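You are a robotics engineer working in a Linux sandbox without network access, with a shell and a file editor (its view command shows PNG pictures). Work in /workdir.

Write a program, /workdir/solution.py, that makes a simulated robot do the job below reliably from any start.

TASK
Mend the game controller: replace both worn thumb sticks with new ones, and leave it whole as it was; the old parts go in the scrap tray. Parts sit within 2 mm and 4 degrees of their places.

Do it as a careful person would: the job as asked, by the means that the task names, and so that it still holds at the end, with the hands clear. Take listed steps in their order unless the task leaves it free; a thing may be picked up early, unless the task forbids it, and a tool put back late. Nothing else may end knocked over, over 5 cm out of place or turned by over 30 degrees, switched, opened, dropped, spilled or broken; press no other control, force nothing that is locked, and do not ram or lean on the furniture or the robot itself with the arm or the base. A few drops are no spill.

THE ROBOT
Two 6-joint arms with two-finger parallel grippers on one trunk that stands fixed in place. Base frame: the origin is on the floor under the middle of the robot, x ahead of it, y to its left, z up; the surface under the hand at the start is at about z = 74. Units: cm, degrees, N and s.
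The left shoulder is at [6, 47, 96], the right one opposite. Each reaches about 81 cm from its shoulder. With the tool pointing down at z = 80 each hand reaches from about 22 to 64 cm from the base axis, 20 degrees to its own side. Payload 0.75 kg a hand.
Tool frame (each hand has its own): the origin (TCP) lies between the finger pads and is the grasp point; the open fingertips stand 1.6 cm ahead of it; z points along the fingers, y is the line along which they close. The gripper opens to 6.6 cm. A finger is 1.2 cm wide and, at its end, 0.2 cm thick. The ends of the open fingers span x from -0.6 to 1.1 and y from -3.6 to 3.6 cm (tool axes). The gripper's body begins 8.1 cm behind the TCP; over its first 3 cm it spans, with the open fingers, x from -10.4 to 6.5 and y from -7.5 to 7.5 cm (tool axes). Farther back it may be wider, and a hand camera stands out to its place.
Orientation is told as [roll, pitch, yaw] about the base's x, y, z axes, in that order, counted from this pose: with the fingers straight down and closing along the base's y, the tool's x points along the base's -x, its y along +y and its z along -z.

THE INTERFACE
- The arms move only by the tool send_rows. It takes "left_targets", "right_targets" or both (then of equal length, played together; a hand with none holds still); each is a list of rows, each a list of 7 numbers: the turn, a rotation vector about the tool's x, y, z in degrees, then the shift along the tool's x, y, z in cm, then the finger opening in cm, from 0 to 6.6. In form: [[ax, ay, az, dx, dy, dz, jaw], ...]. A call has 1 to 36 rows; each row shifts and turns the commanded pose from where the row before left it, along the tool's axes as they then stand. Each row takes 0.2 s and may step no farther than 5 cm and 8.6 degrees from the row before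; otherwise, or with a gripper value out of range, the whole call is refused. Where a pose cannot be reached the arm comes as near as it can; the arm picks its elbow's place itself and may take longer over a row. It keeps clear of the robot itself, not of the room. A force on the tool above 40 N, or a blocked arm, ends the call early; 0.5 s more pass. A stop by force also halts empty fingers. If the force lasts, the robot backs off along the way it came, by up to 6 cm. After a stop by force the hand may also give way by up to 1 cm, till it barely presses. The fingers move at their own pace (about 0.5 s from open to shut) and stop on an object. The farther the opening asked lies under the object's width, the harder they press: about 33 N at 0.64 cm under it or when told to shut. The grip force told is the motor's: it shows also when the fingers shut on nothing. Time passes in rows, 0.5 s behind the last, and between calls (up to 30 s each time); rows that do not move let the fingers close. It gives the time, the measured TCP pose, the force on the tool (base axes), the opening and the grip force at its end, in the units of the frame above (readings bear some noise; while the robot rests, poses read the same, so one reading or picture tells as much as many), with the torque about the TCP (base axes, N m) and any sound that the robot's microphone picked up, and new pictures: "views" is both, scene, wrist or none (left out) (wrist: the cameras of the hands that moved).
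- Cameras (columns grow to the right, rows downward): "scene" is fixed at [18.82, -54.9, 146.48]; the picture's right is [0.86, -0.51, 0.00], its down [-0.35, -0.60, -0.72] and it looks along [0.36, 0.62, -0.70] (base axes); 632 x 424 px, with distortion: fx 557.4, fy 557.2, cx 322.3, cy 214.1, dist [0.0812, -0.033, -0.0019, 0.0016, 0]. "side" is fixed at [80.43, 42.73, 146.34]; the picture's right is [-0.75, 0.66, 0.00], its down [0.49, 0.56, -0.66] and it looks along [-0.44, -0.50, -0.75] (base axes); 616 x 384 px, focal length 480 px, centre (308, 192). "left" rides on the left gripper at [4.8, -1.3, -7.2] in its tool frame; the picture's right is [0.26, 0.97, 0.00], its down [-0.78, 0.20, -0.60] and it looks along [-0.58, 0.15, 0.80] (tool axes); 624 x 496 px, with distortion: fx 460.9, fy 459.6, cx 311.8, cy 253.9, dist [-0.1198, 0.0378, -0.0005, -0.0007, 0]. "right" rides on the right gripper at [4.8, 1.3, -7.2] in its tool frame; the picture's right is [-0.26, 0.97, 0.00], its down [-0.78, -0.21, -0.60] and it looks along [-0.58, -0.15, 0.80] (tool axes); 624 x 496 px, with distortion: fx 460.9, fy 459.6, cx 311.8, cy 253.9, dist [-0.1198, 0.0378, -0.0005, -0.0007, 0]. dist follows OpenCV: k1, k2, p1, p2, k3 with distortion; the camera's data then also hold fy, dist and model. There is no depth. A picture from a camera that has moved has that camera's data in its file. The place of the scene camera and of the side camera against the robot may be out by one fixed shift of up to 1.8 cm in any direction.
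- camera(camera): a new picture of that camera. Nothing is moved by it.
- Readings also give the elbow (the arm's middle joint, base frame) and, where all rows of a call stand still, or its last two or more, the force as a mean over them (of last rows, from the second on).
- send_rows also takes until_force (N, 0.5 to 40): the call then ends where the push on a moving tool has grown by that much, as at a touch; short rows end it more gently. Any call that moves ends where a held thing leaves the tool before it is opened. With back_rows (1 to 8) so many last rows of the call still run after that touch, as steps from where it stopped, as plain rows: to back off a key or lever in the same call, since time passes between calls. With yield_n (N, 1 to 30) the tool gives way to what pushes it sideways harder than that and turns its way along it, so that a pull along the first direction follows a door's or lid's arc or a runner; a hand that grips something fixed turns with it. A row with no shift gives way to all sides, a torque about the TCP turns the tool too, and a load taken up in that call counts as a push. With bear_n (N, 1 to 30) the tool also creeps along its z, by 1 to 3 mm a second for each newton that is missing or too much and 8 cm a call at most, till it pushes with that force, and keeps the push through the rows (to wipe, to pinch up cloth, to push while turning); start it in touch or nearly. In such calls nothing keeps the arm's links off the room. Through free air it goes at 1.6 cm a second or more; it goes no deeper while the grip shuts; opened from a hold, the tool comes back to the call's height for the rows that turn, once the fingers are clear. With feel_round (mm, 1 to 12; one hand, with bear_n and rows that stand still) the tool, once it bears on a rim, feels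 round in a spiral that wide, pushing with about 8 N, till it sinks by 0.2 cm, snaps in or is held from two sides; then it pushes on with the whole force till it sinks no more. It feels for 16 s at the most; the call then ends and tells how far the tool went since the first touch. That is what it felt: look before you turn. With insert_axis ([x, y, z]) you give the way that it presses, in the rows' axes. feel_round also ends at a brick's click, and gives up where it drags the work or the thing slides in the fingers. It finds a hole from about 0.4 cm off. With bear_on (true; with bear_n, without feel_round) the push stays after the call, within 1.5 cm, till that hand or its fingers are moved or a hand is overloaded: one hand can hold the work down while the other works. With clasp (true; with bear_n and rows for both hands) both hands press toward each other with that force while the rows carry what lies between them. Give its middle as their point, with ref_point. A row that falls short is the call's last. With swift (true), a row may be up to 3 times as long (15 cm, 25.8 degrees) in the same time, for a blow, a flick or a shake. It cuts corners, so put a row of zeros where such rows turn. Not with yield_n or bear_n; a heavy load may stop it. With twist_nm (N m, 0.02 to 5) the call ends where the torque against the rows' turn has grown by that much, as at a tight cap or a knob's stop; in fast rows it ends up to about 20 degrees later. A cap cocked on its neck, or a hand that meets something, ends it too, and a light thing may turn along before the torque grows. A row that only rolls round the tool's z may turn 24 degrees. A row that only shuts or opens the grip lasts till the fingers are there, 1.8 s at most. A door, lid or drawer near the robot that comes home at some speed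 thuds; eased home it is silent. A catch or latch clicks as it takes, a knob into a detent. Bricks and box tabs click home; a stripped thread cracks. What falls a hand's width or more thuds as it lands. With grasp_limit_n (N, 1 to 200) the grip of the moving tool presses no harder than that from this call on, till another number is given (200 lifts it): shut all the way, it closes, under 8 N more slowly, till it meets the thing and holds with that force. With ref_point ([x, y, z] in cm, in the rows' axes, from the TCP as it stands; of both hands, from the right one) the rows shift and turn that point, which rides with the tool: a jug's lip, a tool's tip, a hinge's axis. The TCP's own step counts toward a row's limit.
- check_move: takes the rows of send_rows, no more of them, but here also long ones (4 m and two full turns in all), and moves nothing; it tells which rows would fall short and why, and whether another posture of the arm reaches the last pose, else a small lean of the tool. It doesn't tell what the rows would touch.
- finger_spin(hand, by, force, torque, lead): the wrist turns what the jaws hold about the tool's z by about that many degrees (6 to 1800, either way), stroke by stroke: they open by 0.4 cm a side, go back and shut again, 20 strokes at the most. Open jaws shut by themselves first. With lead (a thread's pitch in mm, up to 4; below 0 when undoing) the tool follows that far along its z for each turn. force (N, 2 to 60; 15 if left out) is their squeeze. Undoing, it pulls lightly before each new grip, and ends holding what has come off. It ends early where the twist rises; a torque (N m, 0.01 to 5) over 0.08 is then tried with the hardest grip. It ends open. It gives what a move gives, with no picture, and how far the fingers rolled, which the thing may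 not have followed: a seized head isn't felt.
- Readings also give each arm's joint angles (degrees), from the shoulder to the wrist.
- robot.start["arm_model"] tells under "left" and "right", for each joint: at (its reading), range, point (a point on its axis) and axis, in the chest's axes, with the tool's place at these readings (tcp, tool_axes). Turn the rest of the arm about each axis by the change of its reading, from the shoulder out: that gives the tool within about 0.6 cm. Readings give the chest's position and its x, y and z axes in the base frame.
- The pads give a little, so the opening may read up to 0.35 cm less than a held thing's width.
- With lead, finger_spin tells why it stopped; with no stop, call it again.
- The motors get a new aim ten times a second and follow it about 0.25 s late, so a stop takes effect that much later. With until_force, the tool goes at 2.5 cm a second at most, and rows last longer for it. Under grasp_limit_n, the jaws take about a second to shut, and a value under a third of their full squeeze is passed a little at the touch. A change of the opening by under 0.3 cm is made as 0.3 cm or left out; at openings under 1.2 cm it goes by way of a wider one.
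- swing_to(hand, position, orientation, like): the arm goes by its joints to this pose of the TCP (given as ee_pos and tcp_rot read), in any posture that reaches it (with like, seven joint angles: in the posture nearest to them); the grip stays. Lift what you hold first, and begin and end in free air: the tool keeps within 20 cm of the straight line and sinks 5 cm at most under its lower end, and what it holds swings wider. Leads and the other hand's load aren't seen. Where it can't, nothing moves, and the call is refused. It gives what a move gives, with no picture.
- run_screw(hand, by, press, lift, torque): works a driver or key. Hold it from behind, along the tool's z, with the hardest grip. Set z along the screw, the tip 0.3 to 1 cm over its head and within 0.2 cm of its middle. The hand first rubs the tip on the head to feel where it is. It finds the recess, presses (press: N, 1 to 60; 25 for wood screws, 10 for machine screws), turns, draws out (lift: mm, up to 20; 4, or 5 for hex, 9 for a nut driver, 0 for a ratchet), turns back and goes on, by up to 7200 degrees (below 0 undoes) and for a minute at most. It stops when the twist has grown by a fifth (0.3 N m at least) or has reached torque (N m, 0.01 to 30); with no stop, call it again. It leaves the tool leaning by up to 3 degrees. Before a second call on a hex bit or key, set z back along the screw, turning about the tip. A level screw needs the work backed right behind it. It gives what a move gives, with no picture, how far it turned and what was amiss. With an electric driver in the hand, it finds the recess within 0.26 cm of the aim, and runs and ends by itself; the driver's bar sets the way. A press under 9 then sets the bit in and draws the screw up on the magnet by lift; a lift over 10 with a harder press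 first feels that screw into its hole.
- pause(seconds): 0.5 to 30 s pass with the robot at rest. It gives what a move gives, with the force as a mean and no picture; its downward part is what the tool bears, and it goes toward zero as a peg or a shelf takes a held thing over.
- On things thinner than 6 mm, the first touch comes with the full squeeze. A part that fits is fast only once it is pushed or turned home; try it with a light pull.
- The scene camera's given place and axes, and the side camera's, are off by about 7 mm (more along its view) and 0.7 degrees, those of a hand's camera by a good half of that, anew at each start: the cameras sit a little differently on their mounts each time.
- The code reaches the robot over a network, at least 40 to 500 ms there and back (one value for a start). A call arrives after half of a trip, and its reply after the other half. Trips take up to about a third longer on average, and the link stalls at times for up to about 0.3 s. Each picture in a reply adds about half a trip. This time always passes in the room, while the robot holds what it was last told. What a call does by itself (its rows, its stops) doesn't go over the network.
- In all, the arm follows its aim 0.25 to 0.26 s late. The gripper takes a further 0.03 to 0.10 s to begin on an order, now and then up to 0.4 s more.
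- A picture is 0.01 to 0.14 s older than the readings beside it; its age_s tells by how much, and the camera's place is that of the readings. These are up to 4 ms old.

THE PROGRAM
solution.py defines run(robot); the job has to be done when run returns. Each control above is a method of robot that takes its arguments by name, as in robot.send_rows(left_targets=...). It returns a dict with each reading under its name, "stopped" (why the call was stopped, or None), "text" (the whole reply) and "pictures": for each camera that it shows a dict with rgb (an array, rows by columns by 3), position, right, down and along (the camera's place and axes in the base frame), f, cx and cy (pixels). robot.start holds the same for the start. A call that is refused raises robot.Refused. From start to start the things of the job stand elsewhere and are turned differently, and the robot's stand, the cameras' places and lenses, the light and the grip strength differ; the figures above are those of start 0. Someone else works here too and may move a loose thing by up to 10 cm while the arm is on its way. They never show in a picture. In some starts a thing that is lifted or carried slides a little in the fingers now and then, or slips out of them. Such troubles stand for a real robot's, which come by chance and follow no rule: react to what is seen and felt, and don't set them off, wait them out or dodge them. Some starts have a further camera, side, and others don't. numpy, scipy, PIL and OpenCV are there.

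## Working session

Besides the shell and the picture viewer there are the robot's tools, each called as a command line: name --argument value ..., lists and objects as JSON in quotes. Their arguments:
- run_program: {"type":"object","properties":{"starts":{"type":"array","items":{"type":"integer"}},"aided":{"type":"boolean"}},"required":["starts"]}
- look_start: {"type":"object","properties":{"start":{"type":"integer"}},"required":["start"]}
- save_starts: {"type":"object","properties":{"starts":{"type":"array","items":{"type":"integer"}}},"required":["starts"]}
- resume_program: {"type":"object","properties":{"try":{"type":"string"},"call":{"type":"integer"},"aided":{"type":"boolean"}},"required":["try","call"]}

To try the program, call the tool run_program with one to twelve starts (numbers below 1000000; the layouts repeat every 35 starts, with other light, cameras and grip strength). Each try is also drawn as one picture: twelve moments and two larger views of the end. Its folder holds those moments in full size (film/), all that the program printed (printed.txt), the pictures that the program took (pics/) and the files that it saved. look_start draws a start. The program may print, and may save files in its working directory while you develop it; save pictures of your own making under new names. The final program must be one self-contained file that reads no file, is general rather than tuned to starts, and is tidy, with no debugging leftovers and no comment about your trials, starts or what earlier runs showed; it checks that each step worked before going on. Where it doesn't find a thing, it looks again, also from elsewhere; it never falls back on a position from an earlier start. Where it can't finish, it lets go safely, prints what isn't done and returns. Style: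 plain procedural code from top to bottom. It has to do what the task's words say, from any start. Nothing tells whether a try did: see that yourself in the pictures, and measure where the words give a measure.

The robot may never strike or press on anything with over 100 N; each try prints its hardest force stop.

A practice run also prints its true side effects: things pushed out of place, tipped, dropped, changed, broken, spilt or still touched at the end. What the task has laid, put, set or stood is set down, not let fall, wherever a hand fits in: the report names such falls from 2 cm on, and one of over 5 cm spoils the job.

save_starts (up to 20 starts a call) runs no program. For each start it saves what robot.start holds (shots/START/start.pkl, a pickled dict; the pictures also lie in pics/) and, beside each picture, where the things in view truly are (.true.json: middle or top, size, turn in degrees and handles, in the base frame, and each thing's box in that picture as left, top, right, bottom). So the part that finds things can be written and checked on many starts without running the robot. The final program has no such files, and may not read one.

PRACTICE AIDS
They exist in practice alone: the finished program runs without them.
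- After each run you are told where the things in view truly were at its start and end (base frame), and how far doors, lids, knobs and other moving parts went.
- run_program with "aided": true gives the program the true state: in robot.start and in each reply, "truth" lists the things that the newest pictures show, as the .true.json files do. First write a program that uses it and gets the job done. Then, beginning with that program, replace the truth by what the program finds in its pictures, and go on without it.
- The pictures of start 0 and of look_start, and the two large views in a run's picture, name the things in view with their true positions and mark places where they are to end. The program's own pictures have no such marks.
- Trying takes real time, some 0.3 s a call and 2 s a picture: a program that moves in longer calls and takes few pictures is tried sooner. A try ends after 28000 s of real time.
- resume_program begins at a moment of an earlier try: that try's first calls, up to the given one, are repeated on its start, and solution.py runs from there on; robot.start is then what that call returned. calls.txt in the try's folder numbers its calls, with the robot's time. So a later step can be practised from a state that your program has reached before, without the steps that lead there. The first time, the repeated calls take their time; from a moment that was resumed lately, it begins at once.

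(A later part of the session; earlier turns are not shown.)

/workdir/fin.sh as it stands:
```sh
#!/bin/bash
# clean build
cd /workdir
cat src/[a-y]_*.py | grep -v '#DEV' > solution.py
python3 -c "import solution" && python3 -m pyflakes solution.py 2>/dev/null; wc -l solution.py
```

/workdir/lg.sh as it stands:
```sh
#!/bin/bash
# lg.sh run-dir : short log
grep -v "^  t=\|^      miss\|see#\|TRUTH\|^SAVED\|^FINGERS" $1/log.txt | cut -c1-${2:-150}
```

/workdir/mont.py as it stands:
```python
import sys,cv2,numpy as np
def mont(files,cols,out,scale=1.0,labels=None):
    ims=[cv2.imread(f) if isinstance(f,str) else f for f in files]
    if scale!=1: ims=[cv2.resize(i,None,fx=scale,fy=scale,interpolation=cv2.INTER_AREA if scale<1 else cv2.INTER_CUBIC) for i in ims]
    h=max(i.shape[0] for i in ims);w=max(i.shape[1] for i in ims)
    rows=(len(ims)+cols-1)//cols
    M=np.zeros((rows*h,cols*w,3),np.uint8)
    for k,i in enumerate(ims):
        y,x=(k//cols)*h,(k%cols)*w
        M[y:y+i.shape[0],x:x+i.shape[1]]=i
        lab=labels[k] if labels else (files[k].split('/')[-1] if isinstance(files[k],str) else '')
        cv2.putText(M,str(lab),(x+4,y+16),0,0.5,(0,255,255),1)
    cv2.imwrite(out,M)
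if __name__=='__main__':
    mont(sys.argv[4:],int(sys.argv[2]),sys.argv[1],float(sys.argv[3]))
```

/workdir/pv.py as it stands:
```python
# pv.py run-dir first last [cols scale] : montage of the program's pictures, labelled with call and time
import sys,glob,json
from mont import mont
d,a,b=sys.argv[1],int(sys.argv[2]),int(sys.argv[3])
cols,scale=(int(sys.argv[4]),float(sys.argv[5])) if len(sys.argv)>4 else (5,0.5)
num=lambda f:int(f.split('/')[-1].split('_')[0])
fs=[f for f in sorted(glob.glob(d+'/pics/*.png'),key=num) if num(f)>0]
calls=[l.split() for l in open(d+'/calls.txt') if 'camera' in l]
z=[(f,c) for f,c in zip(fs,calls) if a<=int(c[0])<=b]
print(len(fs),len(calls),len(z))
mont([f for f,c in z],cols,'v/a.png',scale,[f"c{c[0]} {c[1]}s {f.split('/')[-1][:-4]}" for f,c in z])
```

```bash
cd /workdir; ./lg.sh runs/058_start201 110 | grep -v "PUSH\|CARRY\|WORK" | tail -60; grep "caps" runs/058_start201/log.txt | cut -c1-120;  grep -A12 "LEFT ASKEW" runs/058_start201/log.txt | grep TRUTH
```

```text
===== 6 put the new 2 on
FIT new 2 (0.00 0.00 0.95 | -0.0 -20.0 yaw 180.0) 2.5094842195103837
   GRASPED new 2 1.67 (-0.05 0.07 0.97 | 0.5 -20.1 yaw -179.9)
LEFT ASKEW new 2 (0.03 0.07 0.26 | -0.5 0.3 yaw 9.9)
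TROUBLE the new 2 slipped out of the fingers
   FALLEN new 0.93 (41.62 16.81 75.73 | 1.0 -0.4 yaw -93.8)
SHIFT new 2 left (0.00 0.00 1.10 | -3.9 -14.5 yaw 165.0) (41.62 16.81 75.73 | 1.0 -0.4 yaw -93.8) -> (48.50 14
   GRASPED new 2 1.67 (0.04 0.01 1.06 | -3.8 -14.4 yaw 165.1)
   FALLEN new 0.93 (48.76 14.30 74.61 | 0.8 0.3 yaw 85.6)
FIT new 2 (0.00 0.00 0.95 | 0.0 20.0 yaw -0.0) 2.419535061410567
   GRASPED new 2 1.67 (0.12 0.08 0.85 | 0.2 19.9 yaw 0.2)
   OFF (-0.02 0.04 1.81 | -0.1 -0.2 yaw 0.5) False
   OFF (0.03 0.16 0.40 | 0.2 -0.1 yaw -0.6) False
   OFF (-0.01 -0.07 0.58 | -0.2 0.2 yaw -0.4) False
   OFF (0.06 -0.07 0.48 | -0.4 0.0 yaw -0.0) False
   OFF (0.02 -0.06 0.52 | -0.1 0.0 yaw 0.0) False
   OFF (-0.04 -0.00 0.47 | 0.0 0.0 yaw -0.0) False
   DOWN (-0.04 -0.05 0.04 | 0.0 0.3 yaw 0.1)
   FELT (-0.04 -0.12 0.07 | -0.1 0.4 yaw 1.1) 1
   HOME (-0.07 -0.16 5.16 | -1.0 19.3 yaw 1.2)
===== 7 put the retainer on
FIT retainer (0.00 0.00 0.35 | -0.0 -20.0 yaw 180.0) 0.3991978835334038
   GRASPED retainer 3.6 (0.08 0.14 0.36 | 0.5 -20.1 yaw 179.9)
LEFT ASKEW retainer (0.05 0.03 0.42 | -0.0 0.1 yaw -5.0)
TROUBLE the retainer slipped out of the fingers
   FALLEN retainer 0.95 (41.36 14.58 76.24 | 1.6 -0.7 yaw -104.3)
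AGAIN retainer
===== 8 put the plate on
FIT plate (0.00 0.00 0.50 | -0.0 -20.0 yaw 180.0) 1.0873678526185715
   GRASPED plate 5.3 (0.02 0.11 0.51 | 0.3 -20.1 yaw -179.9)
LEFT ASKEW plate (-0.01 0.10 0.39 | 0.0 0.1 yaw 5.1)
TROUBLE the plate slipped out of the fingers
   FALLEN plate 0.98 (41.72 14.64 76.48 | 1.0 1.5 yaw -99.1)
AGAIN plate
SQUARE plate
   GRASPED plate 5.3 (0.02 0.03 0.49 | 0.0 -19.9 yaw -179.8)
   OFF (-0.06 -0.02 0.19 | -0.1 0.2 yaw 4.8) False
   OFF (0.06 -0.05 0.38 | 0.1 -0.0 yaw 0.1) False
   DOWN (-0.00 0.08 0.12 | 0.3 -0.2 yaw 0.4)
   FELT (-0.02 0.10 0.07 | 0.4 0.8 yaw 0.8) 3
  see#71 l new caps 61/112 (41.92 14.57 74.49 | -0.1 -0.0 yaw -99.6) hand in it (-0.08 -0.10 1.96 | 1.1 -19.8 yaw -176.8
  see#72 l new caps 101/112 (41.85 14.65 74.33 | -0.1 -0.0 yaw -101.3) hand in it (-0.01 -0.01 2.12 | 1.6 -19.8 yaw -175
  see#74 l new caps 102/112 (41.83 14.64 74.31 | -0.1 -0.0 yaw -101.6) hand in it (0.10 -0.05 2.30 | 0.1 -20.0 yaw -179.
   TRUTH game controller [38.7, 15.4, 75.1] -104.0 1 [73.9, 76.3]
   TRUTH new thumb stick [41.3, 17.1, 76.9] -94.0 1 [75.6, 78.2]
   TRUTH new thumb stick [40.2, 12.6, 76.6] -103.0 1 [75.3, 77.9]
   TRUTH stick retainer [51.4, 26.4, 74.4] -104.0 0 [74.0, 74.8]
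   TRUTH controller faceplate [45.2, 32.2, 74.6] -104.0 0 [74.0, 75.3]
   TRUTH game controller [38.7, 15.4, 75.1] -104.0 1 [73.9, 76.3]
   TRUTH new thumb stick [41.3, 17.1, 76.9] -94.0 1 [75.6, 78.2]
   TRUTH game controller [39.0, 15.5, 75.1] -105.0 1 [73.9, 76.3]
   TRUTH new thumb stick [41.6, 17.2, 76.8] -104.0 1 [75.5, 78.0]
   TRUTH new thumb stick [40.4, 12.7, 76.6] -104.0 1 [75.3, 77.9]
   TRUTH stick retainer [41.0, 14.9, 75.9] -105.0 1 [75.4, 76.4]
   TRUTH controller faceplate [45.2, 32.2, 74.6] -104.0 0 [74.0, 75.3]
   TRUTH game controller [39.0, 15.5, 75.1] -105.0 1 [73.9, 76.3]
   TRUTH new thumb stick [41.6, 17.2, 76.8] -104.0 1 [75.5, 78.0]
   TRUTH game controller [39.1, 15.5, 75.1] -105.0 1 [73.9, 76.3]
   TRUTH new thumb stick [41.7, 17.2, 76.6] -105.0 1 [75.3, 77.9]
   TRUTH new thumb stick [40.6, 12.8, 76.6] -104.0 1 [75.3, 77.9]
   TRUTH stick retainer [41.2, 15.0, 75.8] -105.0 1 [75.3, 76.2]
   TRUTH controller faceplate [41.4, 14.9, 76.3] -100.0 0 [75.6, 77.0]
   TRUTH game controller [39.1, 15.5, 75.1] -105.0 1 [73.9, 76.3]
   TRUTH new thumb stick [41.7, 17.2, 76.6] -105.0 1 [75.3, 77.9]
```

```bash
cd /workdir && grep -n "heard\|=====\|HOME\|FELT\|AGAIN\|SQUARE\|ASKEW\|TRUTH new\|TRUTH stick" runs/058_start201/log.txt | sed 's/F \[.*jaw/ jaw/; s/lag \[[^]]*\]//' | cut -c1-130 | sed -n 8,50p
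```

```text
45:   TRUTH stick retainer [51.4, 26.4, 74.4] -104.0 0 [74.0, 74.8]
71:   TRUTH new thumb stick [41.3, 17.1, 76.8] -94.0 0 [75.5, 78.1]
72:   TRUTH new thumb stick [40.2, 12.6, 76.6] -103.0 0 [75.3, 77.8]
110:   TRUTH new thumb stick [48.6, 14.5, 75.3] -95.0 0 [74.0, 76.5]
111:   TRUTH new thumb stick [40.2, 12.7, 76.6] -103.0 0 [75.3, 77.8]
185:   FELT (-0.04 -0.12 0.07 | -0.1 0.4 yaw 1.1) 1
187:   TRUTH new thumb stick [41.5, 17.1, 76.7] -104.0 1 [75.4, 78.0]
188:   TRUTH new thumb stick [40.4, 12.7, 76.6] -103.0 1 [75.3, 77.9]
189:   TRUTH stick retainer [51.4, 26.4, 74.4] -104.0 0 [74.0, 74.8]
195:  t=529.0 l (41.88 17.13 76.59 | -19.2 3.4 yaw 78.8)  jaw 1.67  heard: snap
203:   HOME (-0.07 -0.16 5.16 | -1.0 19.3 yaw 1.2)
208:   TRUTH new thumb stick [41.5, 17.2, 76.6] -103.0 1 [75.4, 77.9]
209:   TRUTH new thumb stick [40.4, 12.7, 76.6] -103.0 1 [75.3, 77.9]
210:   TRUTH stick retainer [51.4, 26.4, 74.4] -104.0 0 [74.0, 74.8]
213:===== 7 put the retainer on
248:  t=566.9 l (41.29 14.77 76.56 | -20.0 6.6 yaw 71.8)  jaw 3.6  heard: pop
252:LEFT ASKEW retainer (0.05 0.03 0.42 | -0.0 0.1 yaw -5.0)
257:   TRUTH new thumb stick [41.6, 17.2, 76.8] -104.0 1 [75.5, 78.0]
258:   TRUTH new thumb stick [40.4, 12.7, 76.6] -104.0 1 [75.3, 77.9]
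259:   TRUTH stick retainer [41.0, 14.9, 75.9] -105.0 1 [75.4, 76.4]
264:   TRUTH new thumb stick [41.6, 17.2, 76.8] -104.0 1 [75.5, 78.0]
265:   TRUTH new thumb stick [40.4, 12.7, 76.6] -104.0 1 [75.3, 77.9]
266:   TRUTH stick retainer [41.0, 14.9, 75.9] -105.0 1 [75.4, 76.4]
292:   TRUTH stick retainer [41.1, 14.8, 75.8] -105.0 0 [75.4, 76.3]
321:AGAIN retainer
335:  t=652.4 l (41.45 14.79 76.54 | -19.7 4.7 yaw 76.5)  jaw 2.96  heard: snap, snap
339:   TRUTH new thumb stick [41.8, 17.2, 76.6] -105.0 0 [75.3, 77.8]
340:   TRUTH new thumb stick [40.6, 12.7, 76.6] -104.0 0 [75.3, 77.8]
341:   TRUTH stick retainer [41.2, 14.9, 75.7] -105.0 0 [75.3, 76.2]
346:===== 8 put the plate on
375:LEFT ASKEW plate (-0.01 0.10 0.39 | 0.0 0.1 yaw 5.1)
380:   TRUTH new thumb stick [41.7, 17.2, 76.6] -105.0 1 [75.3, 77.9]
381:   TRUTH new thumb stick [40.6, 12.8, 76.6] -104.0 1 [75.3, 77.9]
382:   TRUTH stick retainer [41.2, 15.0, 75.8] -105.0 1 [75.3, 76.2]
387:   TRUTH new thumb stick [41.7, 17.2, 76.6] -105.0 1 [75.3, 77.9]
388:   TRUTH new thumb stick [40.6, 12.8, 76.6] -104.0 1 [75.3, 77.9]
389:   TRUTH stick retainer [41.2, 15.0, 75.8] -105.0 1 [75.3, 76.2]
443:AGAIN plate
467:   TRUTH new thumb stick [41.7, 17.0, 76.6] -103.0 1 [75.3, 77.9]
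468:   TRUTH new thumb stick [40.7, 12.6, 76.6] -102.0 1 [75.3, 77.9]
469:   TRUTH stick retainer [41.2, 14.8, 75.7] -103.0 1 [75.3, 76.2]
473:SQUARE plate
498:   FELT (-0.02 0.10 0.07 | 0.4 0.8 yaw 0.8) 3
```

```bash
cd /workdir
./fin.sh && cp solution.py final_v2.py && awk 'length>135' solution.py | wc -l
```

```text
1605 solution.py
2
```

run_program --starts '[236,237,238,239,240,241,242,243,244,245,246,247]' --aided false

```text
start 236: the program ran to its end; ended at 758 s after 387 calls; force stops 0; side effects: none; picture: runs/059_start236/film.png
truly, at the start (base frame, cm): game controller middle [37.5, 17.9, 75.1], turned -132.0 degrees; new thumb stick middle [35.1, 34.5, 75.3], turned -160.0 degrees; new thumb stick middle [40.2, 4.3, 75.3], turned 171.0 degrees; stick retainer middle [39.0, 16.5, 75.7], turned -132.0 degrees; controller faceplate middle [39.2, 16.3, 76.1], turned -132.0 degrees; worn thumb stick middle [40.6, 18.2, 76.6], turned -132.0 degrees; worn thumb stick middle [37.5, 14.8, 76.6], turned -132.0 degrees; scrap top [43.8, -7.0, 74.4], turned -90.0 degrees; scrap tray middle [43.8, -7.0, 75.4], turned -90.0 degrees; cloth tray middle [36.8, -30.0, 75.1], turned -90.0 degrees; flat battery middle [36.8, 56.0, 75.4], turned -90.0 degrees; phone back shell middle [46.0, 56.0, 75.5], turned -90.0 degrees; large parts rest middle [36.8, 56.0, 74.9], turned -90.0 degrees; phone frame middle [27.6, 56.0, 75.4], turned -90.0 degrees; controller leaflet middle [66.9, 22.2, 87.3], turned -91.0 degrees
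truly, at the end (base frame, cm): game controller middle [37.8, 16.7, 75.1], turned -134.0 degrees; new thumb stick middle [40.9, 16.9, 76.6], turned -133.0 degrees; new thumb stick middle [37.8, 13.5, 76.6], turned -133.0 degrees; stick retainer middle [39.4, 15.2, 75.7], turned -134.0 degrees; controller faceplate middle [39.6, 15.0, 76.1], turned -134.0 degrees; worn thumb stick middle [45.8, -5.8, 75.7], turned -138.0 degrees; worn thumb stick middle [41.3, -9.7, 75.7], turned -91.0 degrees; scrap top [43.7, -7.4, 74.4], turned -92.0 degrees; cloth tray middle [36.8, -30.0, 75.1], turned -90.0 degrees; flat battery middle [36.8, 56.0, 75.4], turned -90.0 degrees; phone frame middle [27.6, 56.0, 75.4], turned -90.0 degrees; large parts rest middle [36.8, 56.0, 74.9], turned -90.0 degrees; phone back shell middle [46.0, 56.0, 75.5], turned -90.0 degrees; controller leaflet middle [66.9, 22.2, 87.3], turned -91.0 degrees; scrap tray middle [43.7, -7.4, 75.4], turned -92.0 degrees
Both thumb sticks are replaced, and the worn ones are in the scrap tray.

start 237: the program ran to its end; ended at 698 s after 373 calls; force stops 0; side effects: none; picture: runs/059_start237/film.png
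truly, at the start (base frame, cm): game controller middle [37.3, 3.4, 75.1], turned -105.0 degrees; new thumb stick middle [49.0, 12.5, 75.3], turned -29.0 degrees; new thumb stick middle [43.9, 22.3, 75.3], turned -103.0 degrees; stick retainer middle [39.3, 2.9, 75.7], turned -105.0 degrees; controller faceplate middle [39.6, 2.8, 76.1], turned -105.0 degrees; worn thumb stick middle [39.9, 5.1, 76.6], turned -105.0 degrees; worn thumb stick middle [38.7, 0.7, 76.6], turned -105.0 degrees; scrap top [48.8, -17.0, 74.4], turned -90.0 degrees; scrap tray middle [48.8, -17.0, 75.4], turned -90.0 degrees; cloth tray middle [41.8, -40.0, 75.1], turned -90.0 degrees; controller leaflet middle [72.8, -1.1, 87.3], turned -80.0 degrees
truly, at the end (base frame, cm): game controller middle [39.0, 2.7, 75.1], turned -99.0 degrees; new thumb stick middle [40.7, 0.1, 76.6], turned -98.0 degrees; new thumb stick middle [41.4, 4.7, 76.6], turned -98.0 degrees; stick retainer middle [41.1, 2.4, 75.7], turned -99.0 degrees; controller faceplate middle [41.4, 2.3, 76.1], turned -99.0 degrees; worn thumb stick middle [51.1, -14.1, 75.7], turned -180.0 degrees; worn thumb stick middle [46.2, -17.9, 75.7], turned -89.0 degrees; scrap top [48.8, -17.0, 74.4], turned -90.0 degrees; cloth tray middle [41.8, -40.0, 75.1], turned -90.0 degrees; flat battery middle [41.8, 46.0, 75.4], turned -90.0 degrees; large parts rest middle [41.8, 46.0, 74.9], turned -90.0 degrees; phone back shell middle [51.0, 46.0, 75.5], turned -90.0 degrees; scrap tray middle [48.8, -17.0, 75.4], turned -90.0 degrees
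Both thumb sticks are replaced, and the worn ones are in the scrap tray.

start 238: the program ran to its end; ended at 713 s after 413 calls; force stops 0; side effects: none; picture: runs/059_start238/film.png
truly, at the start (base frame, cm): game controller middle [30.7, 5.1, 75.1], turned -76.0 degrees; new thumb stick middle [45.7, 13.6, 75.3], turned 143.0 degrees; new thumb stick middle [39.3, 26.2, 75.3], turned -128.0 degrees; controller faceplate middle [33.1, 5.7, 76.1], turned -76.0 degrees; worn thumb stick middle [32.2, 7.8, 76.6], turned -76.0 degrees; worn thumb stick middle [33.4, 3.4, 76.6], turned -76.0 degrees; scrap top [43.8, -17.0, 74.4], turned -90.0 degrees; scrap tray middle [43.8, -17.0, 75.4], turned -90.0 degrees; phone back shell middle [46.0, 46.0, 75.5], turned -90.0 degrees; flat battery middle [36.8, 46.0, 75.4], turned -90.0 degrees; large parts rest middle [36.8, 46.0, 74.9], turned -90.0 degrees; phone frame middle [27.6, 46.0, 75.4], turned -90.0 degrees; controller leaflet middle [67.7, 0.7, 87.3], turned -85.0 degrees; cloth tray middle [36.8, -40.0, 75.1], turned -90.0 degrees
truly, at the end (base frame, cm): game controller middle [31.8, 5.2, 75.1], turned -74.0 degrees; new thumb stick middle [34.4, 3.6, 76.6], turned 106.0 degrees; new thumb stick middle [33.2, 8.0, 76.6], turned -74.0 degrees; stick retainer middle [33.8, 5.8, 75.7], turned -74.0 degrees; controller faceplate middle [34.1, 5.9, 76.1], turned -74.0 degrees; worn thumb stick middle [41.8, -18.7, 75.7], turned 44.0 degrees; worn thumb stick middle [45.9, -14.2, 75.7], turned -180.0 degrees; scrap top [43.8, -17.0, 74.4], turned -90.0 degrees; cloth tray middle [36.8, -40.0, 75.1], turned -90.0 degrees; large parts rest middle [36.8, 46.0, 74.9], turned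 -90.0 degrees; phone frame middle [27.6, 46.0, 75.4], turned -90.0 degrees; phone back shell middle [46.0, 46.0, 75.5], turned -90.0 degrees; scrap tray middle [43.8, -17.0, 75.4], turned -90.0 degrees
Both thumb sticks are replaced, and the worn ones are in the scrap tray.

start 239: the program ran to its end; ended at 923 s after 457 calls; force stops 0; side effects: none; picture: runs/059_start239/film.png
truly, at the start (base frame, cm): game controller middle [39.1, -7.5, 75.1], turned -99.0 degrees; new thumb stick middle [53.2, -4.2, 75.3], turned -176.0 degrees; new thumb stick middle [52.0, 18.1, 75.3], turned 10.0 degrees; stick retainer middle [41.2, -7.8, 75.7], turned -99.0 degrees; controller faceplate middle [41.5, -7.8, 76.1], turned -99.0 degrees; worn thumb stick middle [41.5, -5.5, 76.6], turned -99.0 degrees; worn thumb stick middle [40.8, -10.1, 76.6], turned -99.0 degrees; scrap top [48.8, -27.0, 74.4], turned -90.0 degrees; scrap tray middle [48.8, -27.0, 75.4], turned -90.0 degrees; cloth tray middle [41.8, -50.0, 75.1], turned -90.0 degrees; phone frame middle [32.6, 36.0, 75.4], turned -90.0 degrees
truly, at the end (base frame, cm): game controller middle [39.1, -7.1, 75.1], turned -98.0 degrees; new thumb stick middle [40.9, -9.6, 76.6], turned -97.0 degrees; new thumb stick middle [41.5, -5.1, 76.6], turned 82.0 degrees; stick retainer middle [41.2, -7.4, 75.7], turned -97.0 degrees; controller faceplate middle [41.5, -7.4, 76.1], turned -98.0 degrees; worn thumb stick middle [51.1, -24.2, 75.7], turned -89.0 degrees; worn thumb stick middle [47.2, -28.7, 75.7], turned 0.0 degrees; scrap top [48.8, -27.0, 74.4], turned -90.0 degrees; phone frame middle [32.6, 36.0, 75.4], turned -90.0 degrees; flat battery middle [41.8, 36.0, 75.4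], turned -90.0 degrees; large parts rest middle [41.8, 36.0, 74.9], turned -90.0 degrees; phone back shell middle [51.0, 36.0, 75.5], turned -90.0 degrees; cloth tray middle [41.8, -50.0, 75.1], turned -90.0 degrees; scrap tray middle [48.8, -27.0, 75.4], turned -90.0 degrees; phone leaflet middle [69.7, 56.5, 87.3], turned -90.0 degrees
Both thumb sticks are replaced, and the worn ones are in the scrap tray.

start 240: the program ran to its end; ended at 668 s after 400 calls; force stops 0; side effects: none; picture: runs/059_start240/film.png
truly, at the start (base frame, cm): game controller middle [33.5, -4.3, 75.1], turned -77.0 degrees; new thumb stick middle [45.8, 13.6, 75.3], turned -120.0 degrees; new thumb stick middle [45.9, 3.8, 75.3], turned -176.0 degrees; stick retainer middle [35.6, -3.8, 75.7], turned -77.0 degrees; controller faceplate middle [35.9, -3.7, 76.1], turned -77.0 degrees; worn thumb stick middle [35.1, -1.6, 76.6], turned -77.0 degrees; worn thumb stick middle [36.1, -6.0, 76.6], turned -77.0 degrees; scrap top [48.8, -22.0, 74.4], turned -90.0 degrees; scrap tray middle [48.8, -22.0, 75.4], turned -90.0 degrees; cloth tray middle [41.8, -45.0, 75.1], turned -90.0 degrees; phone frame middle [32.6, 41.0, 75.4], turned -90.0 degrees
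truly, at the end (base frame, cm): game controller middle [34.3, -4.7, 75.1], turned -77.0 degrees; new thumb stick middle [35.9, -2.0, 76.6], turned -77.0 degrees; new thumb stick middle [36.9, -6.5, 76.6], turned -77.0 degrees; stick retainer middle [36.4, -4.2, 75.7], turned -77.0 degrees; controller faceplate middle [36.7, -4.2, 76.1], turned -77.0 degrees; worn thumb stick middle [46.7, -20.2, 75.7], turned 179.0 degrees; worn thumb stick middle [51.5, -20.0, 75.7], turned -180.0 degrees; scrap top [48.8, -22.0, 74.4], turned -90.0 degrees; phone frame middle [32.6, 41.0, 75.4], turned -90.0 degrees; flat battery middle [41.8, 41.0, 75.4], turned -90.0 degrees; large parts rest middle [41.8, 41.0, 74.9], turned -90.0 degrees; cloth tray middle [41.8, -45.0, 75.1], turned -90.0 degrees; phone back shell middle [51.0, 41.0, 75.5], turned -90.0 degrees; scrap tray middle [48.8, -22.0, 75.4], turned -90.0 degrees
Both thumb sticks are replaced, and the worn ones are in the scrap tray.

start 241: the program ran to its end; ended at 1054 s after 545 calls; force stops 0; side effects: none; picture: runs/059_start241/film.png
truly, at the start (base frame, cm): game controller middle [33.3, 16.9, 75.1], turned -32.0 degrees; new thumb stick middle [36.6, 29.7, 75.3], turned -20.0 degrees; new thumb stick middle [46.5, 21.5, 75.3], turned -84.0 degrees; stick retainer middle [34.4, 18.7, 75.7], turned -32.0 degrees; controller faceplate middle [34.6, 18.9, 76.1], turned -32.0 degrees; worn thumb stick middle [32.5, 19.9, 76.6], turned -32.0 degrees; worn thumb stick middle [36.4, 17.4, 76.6], turned -32.0 degrees; scrap top [43.8, -12.0, 74.4], turned -90.0 degrees; flat battery middle [36.8, 51.0, 75.4], turned -90.0 degrees; phone back shell middle [46.0, 51.0, 75.5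], turned -90.0 degrees; large parts rest middle [36.8, 51.0, 74.9], turned -90.0 degrees; phone frame middle [27.6, 51.0, 75.4], turned -90.0 degrees; scrap tray middle [43.8, -12.0, 75.4], turned -90.0 degrees; phone leaflet middle [64.7, 71.5, 87.3], turned -90.0 degrees; controller leaflet middle [65.4, 12.5, 87.3], turned -90.0 degrees; cloth tray middle [36.8, -35.0, 75.1], turned -90.0 degrees
truly, at the end (base frame, cm): game controller middle [32.7, 17.0, 75.1], turned -32.0 degrees; new thumb stick middle [31.8, 20.0, 76.6], turned 148.0 degrees; new thumb stick middle [35.7, 17.5, 76.6], turned -31.0 degrees; stick retainer middle [33.8, 18.8, 75.7], turned -31.0 degrees; controller faceplate middle [33.9, 19.0, 76.1], turned -32.0 degrees; worn thumb stick middle [45.8, -13.8, 75.7], turned -89.0 degrees; worn thumb stick middle [41.6, -9.6, 75.7], turned -89.0 degrees; scrap top [43.9, -11.9, 74.4], turned -90.0 degrees; cloth tray middle [36.8, -35.0, 75.1], turned -90.0 degrees; flat battery middle [36.8, 51.0, 75.4], turned -90.0 degrees; phone frame middle [27.6, 51.0, 75.4], turned -90.0 degrees; large parts rest middle [36.8, 51.0, 74.9], turned -90.0 degrees; phone back shell middle [46.0, 51.0, 75.5], turned -90.0 degrees; scrap tray middle [43.9, -11.9, 75.4], turned -90.0 degrees; controller leaflet middle [65.4, 12.5, 87.3], turned -90.0 degrees
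Trouble: the left hand does not get to its part.
Trouble: the left hand does not get to its part.
Trouble: the handle was not gripped.
Both thumb sticks are replaced, and the worn ones are in the scrap tray.

start 242: the program ran to its end; ended at 1789 s after 525 calls; force stops 0; side effects: none; picture: runs/059_start242/film.png
truly, at the start (base frame, cm): game controller middle [35.1, 3.0, 75.1], turned -77.0 degrees; new thumb stick middle [45.7, -8.8, 75.3], turned -91.0 degrees; new thumb stick middle [44.1, 15.1, 75.3], turned 115.0 degrees; stick retainer middle [37.2, 3.5, 75.7], turned -77.0 degrees; controller faceplate middle [37.4, 3.6, 76.1], turned -77.0 degrees; worn thumb stick middle [36.6, 5.7, 76.6], turned -77.0 degrees; worn thumb stick middle [37.7, 1.2, 76.6], turned -77.0 degrees; scrap top [43.8, -27.0, 74.4], turned -90.0 degrees; phone frame middle [27.6, 36.0, 75.4], turned -90.0 degrees; flat battery middle [36.8, 36.0, 75.4], turned -90.0 degrees; large parts rest middle [36.8, 36.0, 74.9], turned -90.0 degrees; phone back shell middle [46.0, 36.0, 75.5], turned -90.0 degrees; scrap tray middle [43.8, -27.0, 75.4], turned -90.0 degrees
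truly, at the end (base frame, cm): game controller middle [39.3, 3.3, 75.1], turned -101.0 degrees; new thumb stick middle [40.9, 0.7, 76.6], turned -100.0 degrees; new thumb stick middle [41.8, 5.2, 76.6], turned 80.0 degrees; controller faceplate middle [41.6, 2.9, 76.1], turned -101.0 degrees; worn thumb stick middle [30.8, 7.4, 75.3], turned -100.0 degrees; worn thumb stick middle [36.2, -16.9, 75.1], turned 121.0 degrees; scrap top [43.8, -27.0, 74.4], turned -90.0 degrees; flat battery middle [36.8, 36.0, 75.4], turned -90.0 degrees; phone frame middle [27.6, 36.0, 75.4], turned -90.0 degrees; large parts rest middle [36.8, 36.0, 74.9], turned -90.0 degrees; phone back shell middle [46.0, 36.0, 75.5], turned -90.0 degrees; scrap tray middle [43.8, -27.0, 75.4], turned -90.0 degrees; cloth tray middle [36.8, -50.0, 75.1], turned -90.0 degrees; controller leaflet middle [64.6, -15.4, 87.3], turned -84.0 degrees; phone leaflet middle [64.7, 56.5, 87.3], turned -90.0 degrees
Trouble: the worn 1 slipped out of the fingers.
Trouble: the worn 1 was not found.
Trouble: the worn 1 is not where it was.
Trouble: the worn 1 was not found.
Trouble: the worn 1 was not found.
Trouble: the worn 1 was not found.
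Trouble: the worn 1 is not where it was.
Trouble: the worn 1 is not where it was.
Trouble: the worn 1 is not where it was.
Trouble: the worn 1 is not where it was.
Not done: put the worn 1 in the tray; put the worn 2 in the tray; put the controller back

start 243: the program ran to its end; ended at 777 s after 412 calls; force stops 0; side effects: none; picture: runs/059_start243/film.png
truly, at the start (base frame, cm): game controller middle [43.4, 1.6, 75.1], turned -81.0 degrees; new thumb stick middle [49.4, 16.6, 75.3], turned 12.0 degrees; new thumb stick middle [51.5, 24.8, 75.3], turned -54.0 degrees; stick retainer middle [45.5, 1.9, 75.7], turned -81.0 degrees; controller faceplate middle [45.8, 2.0, 76.1], turned -81.0 degrees; worn thumb stick middle [45.1, 4.2, 76.6], turned -81.0 degrees; worn thumb stick middle [45.9, -0.3, 76.6], turned -81.0 degrees; scrap top [48.8, -22.0, 74.4], turned -90.0 degrees; scrap tray middle [48.8, -22.0, 75.4], turned -90.0 degrees; phone frame middle [32.6, 41.0, 75.4], turned -90.0 degrees; flat battery middle [41.8, 41.0, 75.4], turned -90.0 degrees; large parts rest middle [41.8, 41.0, 74.9], turned -90.0 degrees; phone back shell middle [51.0, 41.0, 75.5], turned -90.0 degrees; controller leaflet middle [72.0, 2.8, 87.3], turned -78.0 degrees; cloth tray middle [41.8, -45.0, 75.1], turned -90.0 degrees
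truly, at the end (base frame, cm): game controller middle [43.3, 0.7, 75.1], turned -80.0 degrees; new thumb stick middle [45.8, -1.2, 76.6], turned 100.0 degrees; new thumb stick middle [45.0, 3.3, 76.6], turned -79.0 degrees; stick retainer middle [45.4, 1.0, 75.7], turned -80.0 degrees; controller faceplate middle [45.7, 1.1, 76.1], turned -80.0 degrees; worn thumb stick middle [51.9, -19.2, 75.7], turned -180.0 degrees; worn thumb stick middle [46.4, -24.2, 75.7], turned 1.0 degrees; scrap top [48.8, -22.0, 74.4], turned -90.0 degrees; phone frame middle [32.6, 41.0, 75.4], turned -90.0 degrees; flat battery middle [41.8, 41.0, 75.4], turned -90.0 degrees; cloth tray middle [41.8, -45.0, 75.1], turned -90.0 degrees; large parts rest middle [41.8, 41.0, 74.9], turned -90.0 degrees; phone back shell middle [51.0, 41.0, 75.5], turned -90.0 degrees; scrap tray middle [48.8, -22.0, 75.4], turned -90.0 degrees
Trouble: the retainer was not gripped.
Both thumb sticks are replaced, and the worn ones are in the scrap tray.

start 244: the program ran to its end; ended at 651 s after 418 calls; force stops 0; side effects: none; picture: runs/059_start244/film.png
truly, at the start (base frame, cm): game controller middle [32.6, 8.8, 75.1], turned -67.0 degrees; new thumb stick middle [39.2, -7.4, 75.3], turned 84.0 degrees; new thumb stick middle [53.6, 23.7, 75.3], turned 48.0 degrees; stick retainer middle [34.5, 9.6, 75.7], turned -67.0 degrees; controller faceplate middle [34.8, 9.7, 76.1], turned -67.0 degrees; worn thumb stick middle [33.6, 11.7, 76.6], turned -67.0 degrees; worn thumb stick middle [35.4, 7.5, 76.6], turned -67.0 degrees; scrap top [48.8, -22.0, 74.4], turned -90.0 degrees; phone frame middle [32.6, 41.0, 75.4], turned -90.0 degrees; flat battery middle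 [41.8, 41.0, 75.4], turned -90.0 degrees; large parts rest middle [41.8, 41.0, 74.9], turned -90.0 degrees; phone back shell middle [51.0, 41.0, 75.5], turned -90.0 degrees; scrap tray middle [48.8, -22.0, 75.4], turned -90.0 degrees
truly, at the end (base frame, cm): game controller middle [31.7, 9.0, 75.1], turned -69.0 degrees; new thumb stick middle [32.8, 11.9, 76.6], turned 111.0 degrees; new thumb stick middle [34.5, 7.6, 76.6], turned 112.0 degrees; stick retainer middle [33.7, 9.8, 75.7], turned -68.0 degrees; controller faceplate middle [34.0, 9.9, 76.1], turned -69.0 degrees; worn thumb stick middle [51.1, -19.7, 75.7], turned 179.0 degrees; worn thumb stick middle [46.8, -23.9, 75.7], turned 135.0 degrees; scrap top [48.8, -22.0, 74.4], turned -90.0 degrees; phone frame middle [32.6, 41.0, 75.4], turned -90.0 degrees; flat battery middle [41.8, 41.0, 75.4], turned -90.0 degrees; large parts rest middle [41.8, 41.0, 74.9], turned -90.0 degrees; cloth tray middle [41.8, -45.0, 75.1], turned -90.0 degrees; phone back shell middle [51.0, 41.0, 75.5], turned -90.0 degrees; scrap tray middle [48.8, -22.0, 75.4], turned -90.0 degrees
Trouble: the new 2 is not where it was.
Both thumb sticks are replaced, and the worn ones are in the scrap tray.

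start 245: the program ran to its end; ended at 722 s after 430 calls; force stops 0; side effects: none; picture: runs/059_start245/film.png
truly, at the start (base frame, cm): game controller middle [40.0, 9.0, 75.1], turned -131.0 degrees; new thumb stick middle [52.6, 27.0, 75.3], turned -88.0 degrees; new thumb stick middle [59.1, 6.3, 75.3], turned -71.0 degrees; stick retainer middle [41.6, 7.6, 75.7], turned -131.0 degrees; controller faceplate middle [41.8, 7.4, 76.1], turned -131.0 degrees; worn thumb stick middle [43.1, 9.4, 76.6], turned -131.0 degrees; worn thumb stick middle [40.1, 5.9, 76.6], turned -131.0 degrees; scrap top [53.8, -22.0, 74.4], turned -90.0 degrees; phone frame middle [37.6, 41.0, 75.4], turned -90.0 degrees; flat battery middle [46.8, 41.0, 75.4], turned -90.0 degrees; large parts rest middle [46.8, 41.0, 74.9], turned -90.0 degrees; phone back shell middle [56.0, 41.0, 75.5], turned -90.0 degrees; scrap tray middle [53.8, -22.0, 75.4], turned -90.0 degrees
truly, at the end (base frame, cm): game controller middle [40.0, 8.4, 75.1], turned -131.0 degrees; new thumb stick middle [43.1, 8.8, 76.6], turned -130.0 degrees; new thumb stick middle [40.1, 5.3, 76.6], turned -130.0 degrees; stick retainer middle [41.6, 7.0, 75.7], turned -130.0 degrees; controller faceplate middle [41.9, 6.8, 76.1], turned -130.0 degrees; worn thumb stick middle [56.0, -24.3, 75.7], turned 176.0 degrees; worn thumb stick middle [52.6, -19.8, 75.7], turned 136.0 degrees; scrap top [54.0, -22.0, 74.4], turned -90.0 degrees; phone frame middle [37.6, 41.0, 75.4], turned -90.0 degrees; flat battery middle [46.8, 41.0, 75.4], turned -90.0 degrees; cloth tray middle [46.8, -45.0, 75.1], turned -90.0 degrees; large parts rest middle [46.8, 41.0, 74.9], turned -90.0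 degrees; phone back shell middle [56.0, 41.0, 75.5], turned -90.0 degrees; scrap tray middle [54.0, -22.0, 75.4], turned -90.0 degrees
Both thumb sticks are replaced, and the worn ones are in the scrap tray.

start 246: the program ran to its end; ended at 724 s after 354 calls; force stops 0; side effects: none; picture: runs/059_start246/film.png
truly, at the start (base frame, cm): game controller middle [37.7, 6.8, 75.1], turned -104.0 degrees; new thumb stick middle [48.6, 10.4, 75.3], turned 78.0 degrees; new thumb stick middle [51.2, 18.1, 75.3], turned -68.0 degrees; stick retainer middle [39.8, 6.3, 75.7], turned -104.0 degrees; controller faceplate middle [40.1, 6.2, 76.1], turned -104.0 degrees; worn thumb stick middle [40.3, 8.5, 76.6], turned -104.0 degrees; worn thumb stick middle [39.2, 4.1, 76.6], turned -104.0 degrees; scrap top [48.8, -12.0, 74.4], turned -90.0 degrees; scrap tray middle [48.8, -12.0, 75.4], turned -90.0 degrees; phone frame middle [32.6, 51.0, 75.4], turned -90.0 degrees; flat battery middle [41.8, 51.0, 75.4], turned -90.0 degrees; large parts rest middle [41.8, 51.0, 74.9], turned -90.0 degrees; phone back shell middle [51.0, 51.0, 75.5], turned -90.0 degrees; cloth tray middle [41.8, -35.0, 75.1], turned -90.0 degrees; controller leaflet middle [70.4, 8.6, 87.3], turned -87.0 degrees
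truly, at the end (base frame, cm): game controller middle [38.3, 7.1, 75.1], turned -104.0 degrees; new thumb stick middle [40.9, 8.8, 76.6], turned 76.0 degrees; new thumb stick middle [39.8, 4.4, 76.6], turned -104.0 degrees; stick retainer middle [40.4, 6.6, 75.7], turned -103.0 degrees; controller faceplate middle [40.6, 6.5, 76.1], turned -104.0 degrees; worn thumb stick middle [46.8, -9.5, 75.7], turned -135.0 degrees; worn thumb stick middle [51.2, -13.8, 75.7], turned -135.0 degrees; scrap top [48.8, -12.0, 74.4], turned -90.0 degrees; cloth tray middle [41.8, -35.0, 75.1], turned -90.0 degrees; phone frame middle [32.6, 51.0, 75.4], turned -90.0 degrees; flat battery middle [41.8, 51.0, 75.4], turned -90.0 degrees; large parts rest middle [41.8, 51.0, 74.9], turned -90.0 degrees; phone back shell middle [51.0, 51.0, 75.5], turned -90.0 degrees; scrap tray middle [48.8, -12.0, 75.4], turned -90.0 degrees
Both thumb sticks are replaced, and the worn ones are in the scrap tray.

start 247: the program ran to its end; ended at 602 s after 374 calls; force stops 0; side effects: none; picture: runs/059_start247/film.png
truly, at the start (base frame, cm): game controller middle [38.9, 1.4, 75.1], turned -100.0 degrees; new thumb stick middle [51.3, 10.1, 75.3], turned -34.0 degrees; new thumb stick middle [51.4, 22.2, 75.3], turned -103.0 degrees; stick retainer middle [41.0, 1.1, 75.7], turned -100.0 degrees; controller faceplate middle [41.3, 1.0, 76.1], turned -100.0 degrees; worn thumb stick middle [41.4, 3.3, 76.6], turned -100.0 degrees; worn thumb stick middle [40.6, -1.2, 76.6], turned -100.0 degrees; scrap top [48.8, -17.0, 74.4], turned -90.0 degrees; scrap tray middle [48.8, -17.0, 75.4], turned -90.0 degrees; phone frame middle [32.6, 46.0, 75.4], turned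 -90.0 degrees; flat battery middle [41.8, 46.0, 75.4], turned -90.0 degrees; cloth tray middle [41.8, -40.0, 75.1], turned -90.0 degrees; large parts rest middle [41.8, 46.0, 74.9], turned -90.0 degrees; phone back shell middle [51.0, 46.0, 75.5], turned -90.0 degrees
truly, at the end (base frame, cm): game controller middle [39.3, 2.3, 75.1], turned -98.0 degrees; new thumb stick middle [41.1, -0.3, 76.6], turned -98.0 degrees; new thumb stick middle [41.7, 4.2, 76.6], turned -98.0 degrees; stick retainer middle [41.4, 2.0, 75.7], turned -98.0 degrees; controller faceplate middle [41.7, 1.9, 76.1], turned -98.0 degrees; worn thumb stick middle [46.8, -14.8, 75.7], turned -45.0 degrees; worn thumb stick middle [51.0, -18.8, 75.7], turned -135.0 degrees; scrap top [48.8, -17.0, 74.4], turned -90.0 degrees; phone frame middle [32.6, 46.0, 75.4], turned -90.0 degrees; flat battery middle [41.8, 46.0, 75.4], turned -90.0 degrees; cloth tray middle [41.8, -40.0, 75.1], turned -90.0 degrees; large parts rest middle [41.8, 46.0, 74.9], turned -90.0 degrees; phone back shell middle [51.0, 46.0, 75.5], turned -90.0 degrees; scrap tray middle [48.8, -17.0, 75.4], turned -90.0 degrees
Trouble: the worn 2 does not come loose.
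Both thumb sticks are replaced, and the worn ones are in the scrap tray.
```

```bash
cd /workdir; python3 pv.py runs/059_start242 395 475 7 0.36; awk '$1>=395 && $1<=475 {printf "%s:%s%s ",$1,$2,($4=="camera"?"C":"")}' runs/059_start242/calls.txt | cut -c1-2500
```

```text
174 174 32
395:942.2 396:943.7 397:946.2 398:954.3 399:954.5C 400:965.6 401:965.9C 402:978.8 403:979.1C 404:992.1 405:992.3C 406:1005.5 407:1005.7C 408:1019.0 409:1022.2 410:1022.4C 411:1036.0 412:1039.6 413:1039.8C 414:1056.9 415:1057.1C 416:1070.1 417:1073.5 418:1073.7C 419:1087.5 420:1090.9 421:1091.1C 422:1108.4 423:1108.6C 424:1122.6 425:1125.6 426:1125.8C 427:1144.7 428:1147.9 429:1148.1C 430:1167.0 431:1167.2C 432:1181.1 433:1181.3C 434:1197.0 435:1197.2C 436:1209.6 437:1209.8C 438:1223.5 439:1223.7C 440:1236.1 441:1239.2 442:1239.5C 443:1253.1 444:1256.7 445:1256.9C 446:1269.5 447:1269.7C 448:1281.4 449:1284.8 450:1285.0C 451:1296.5 452:1299.9 453:1300.1C 454:1312.0 455:1312.2C 456:1324.7 457:1327.7 458:1327.9C 459:1345.0 460:1348.4 461:1348.6C 462:1367.1 463:1367.3C 464:1383.3 465:1383.5C 466:1399.7 467:1399.9C 468:1413.8 469:1414.0C 470:1428.1 471:1428.4C 472:1445.6 473:1448.7 474:1449.0C 475:1468.8 
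```

View /workdir/v/a.png

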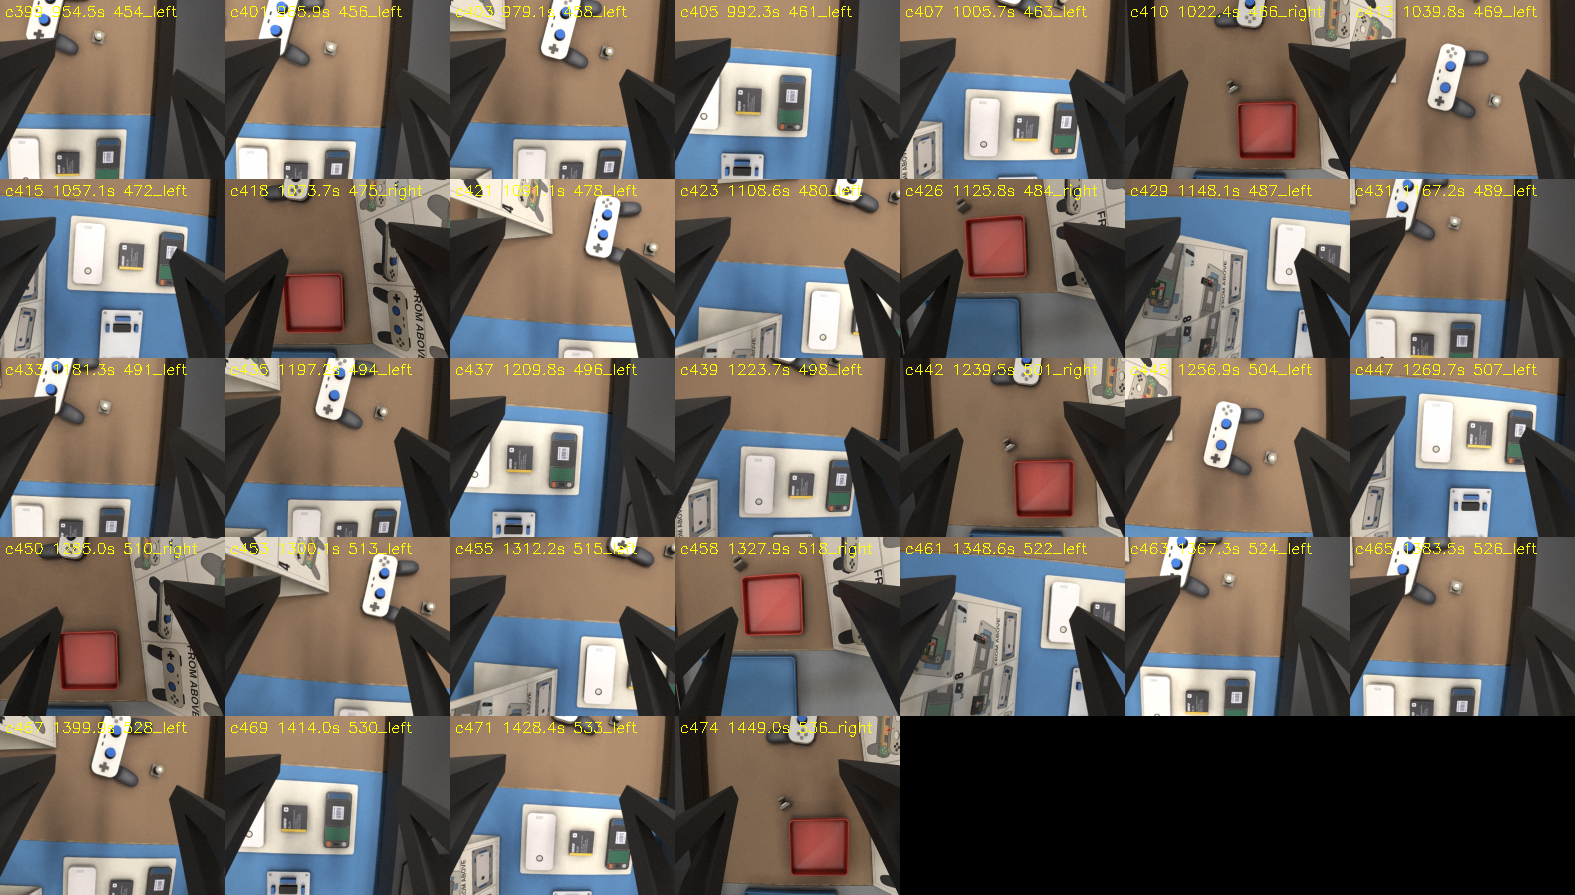

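```bash
cd /workdir && python3 pv.py runs/059_start242 335 397 7 0.36; awk '$1>=335 && $1<=397 {printf "%s:%s%s ",$1,$2,($4=="camera"?"C":"")}' runs/059_start242/calls.txt | cut -c1-2500
```

```text
174 174 24
335:607.6 336:609.5 337:609.8C 338:610.1C 339:612.0 340:617.2 341:618.8 342:620.2 343:622.5 344:629.8 345:630.0C 346:643.3 347:643.6C 348:658.6 349:658.9C 350:673.7 351:677.3 352:677.5C 353:691.5 354:694.9 355:695.1C 356:708.4 357:711.7 358:712.0C 359:723.4 360:723.6C 361:735.9 362:736.2C 363:751.0 364:751.2C 365:769.6 366:769.9C 367:785.7 368:786.0C 369:797.8 370:798.0C 371:810.1 372:810.3C 373:823.0 374:825.5 375:825.7C 376:837.5 377:837.8C 378:850.0 379:850.2C 380:862.7 381:866.2 382:866.5C 383:880.4 384:883.8 385:884.0C 386:896.6 387:900.0 388:900.2C 389:911.3 390:911.5C 391:922.7 392:922.9C 393:939.7 394:939.9C 395:942.2 396:943.7 397:946.2 
```

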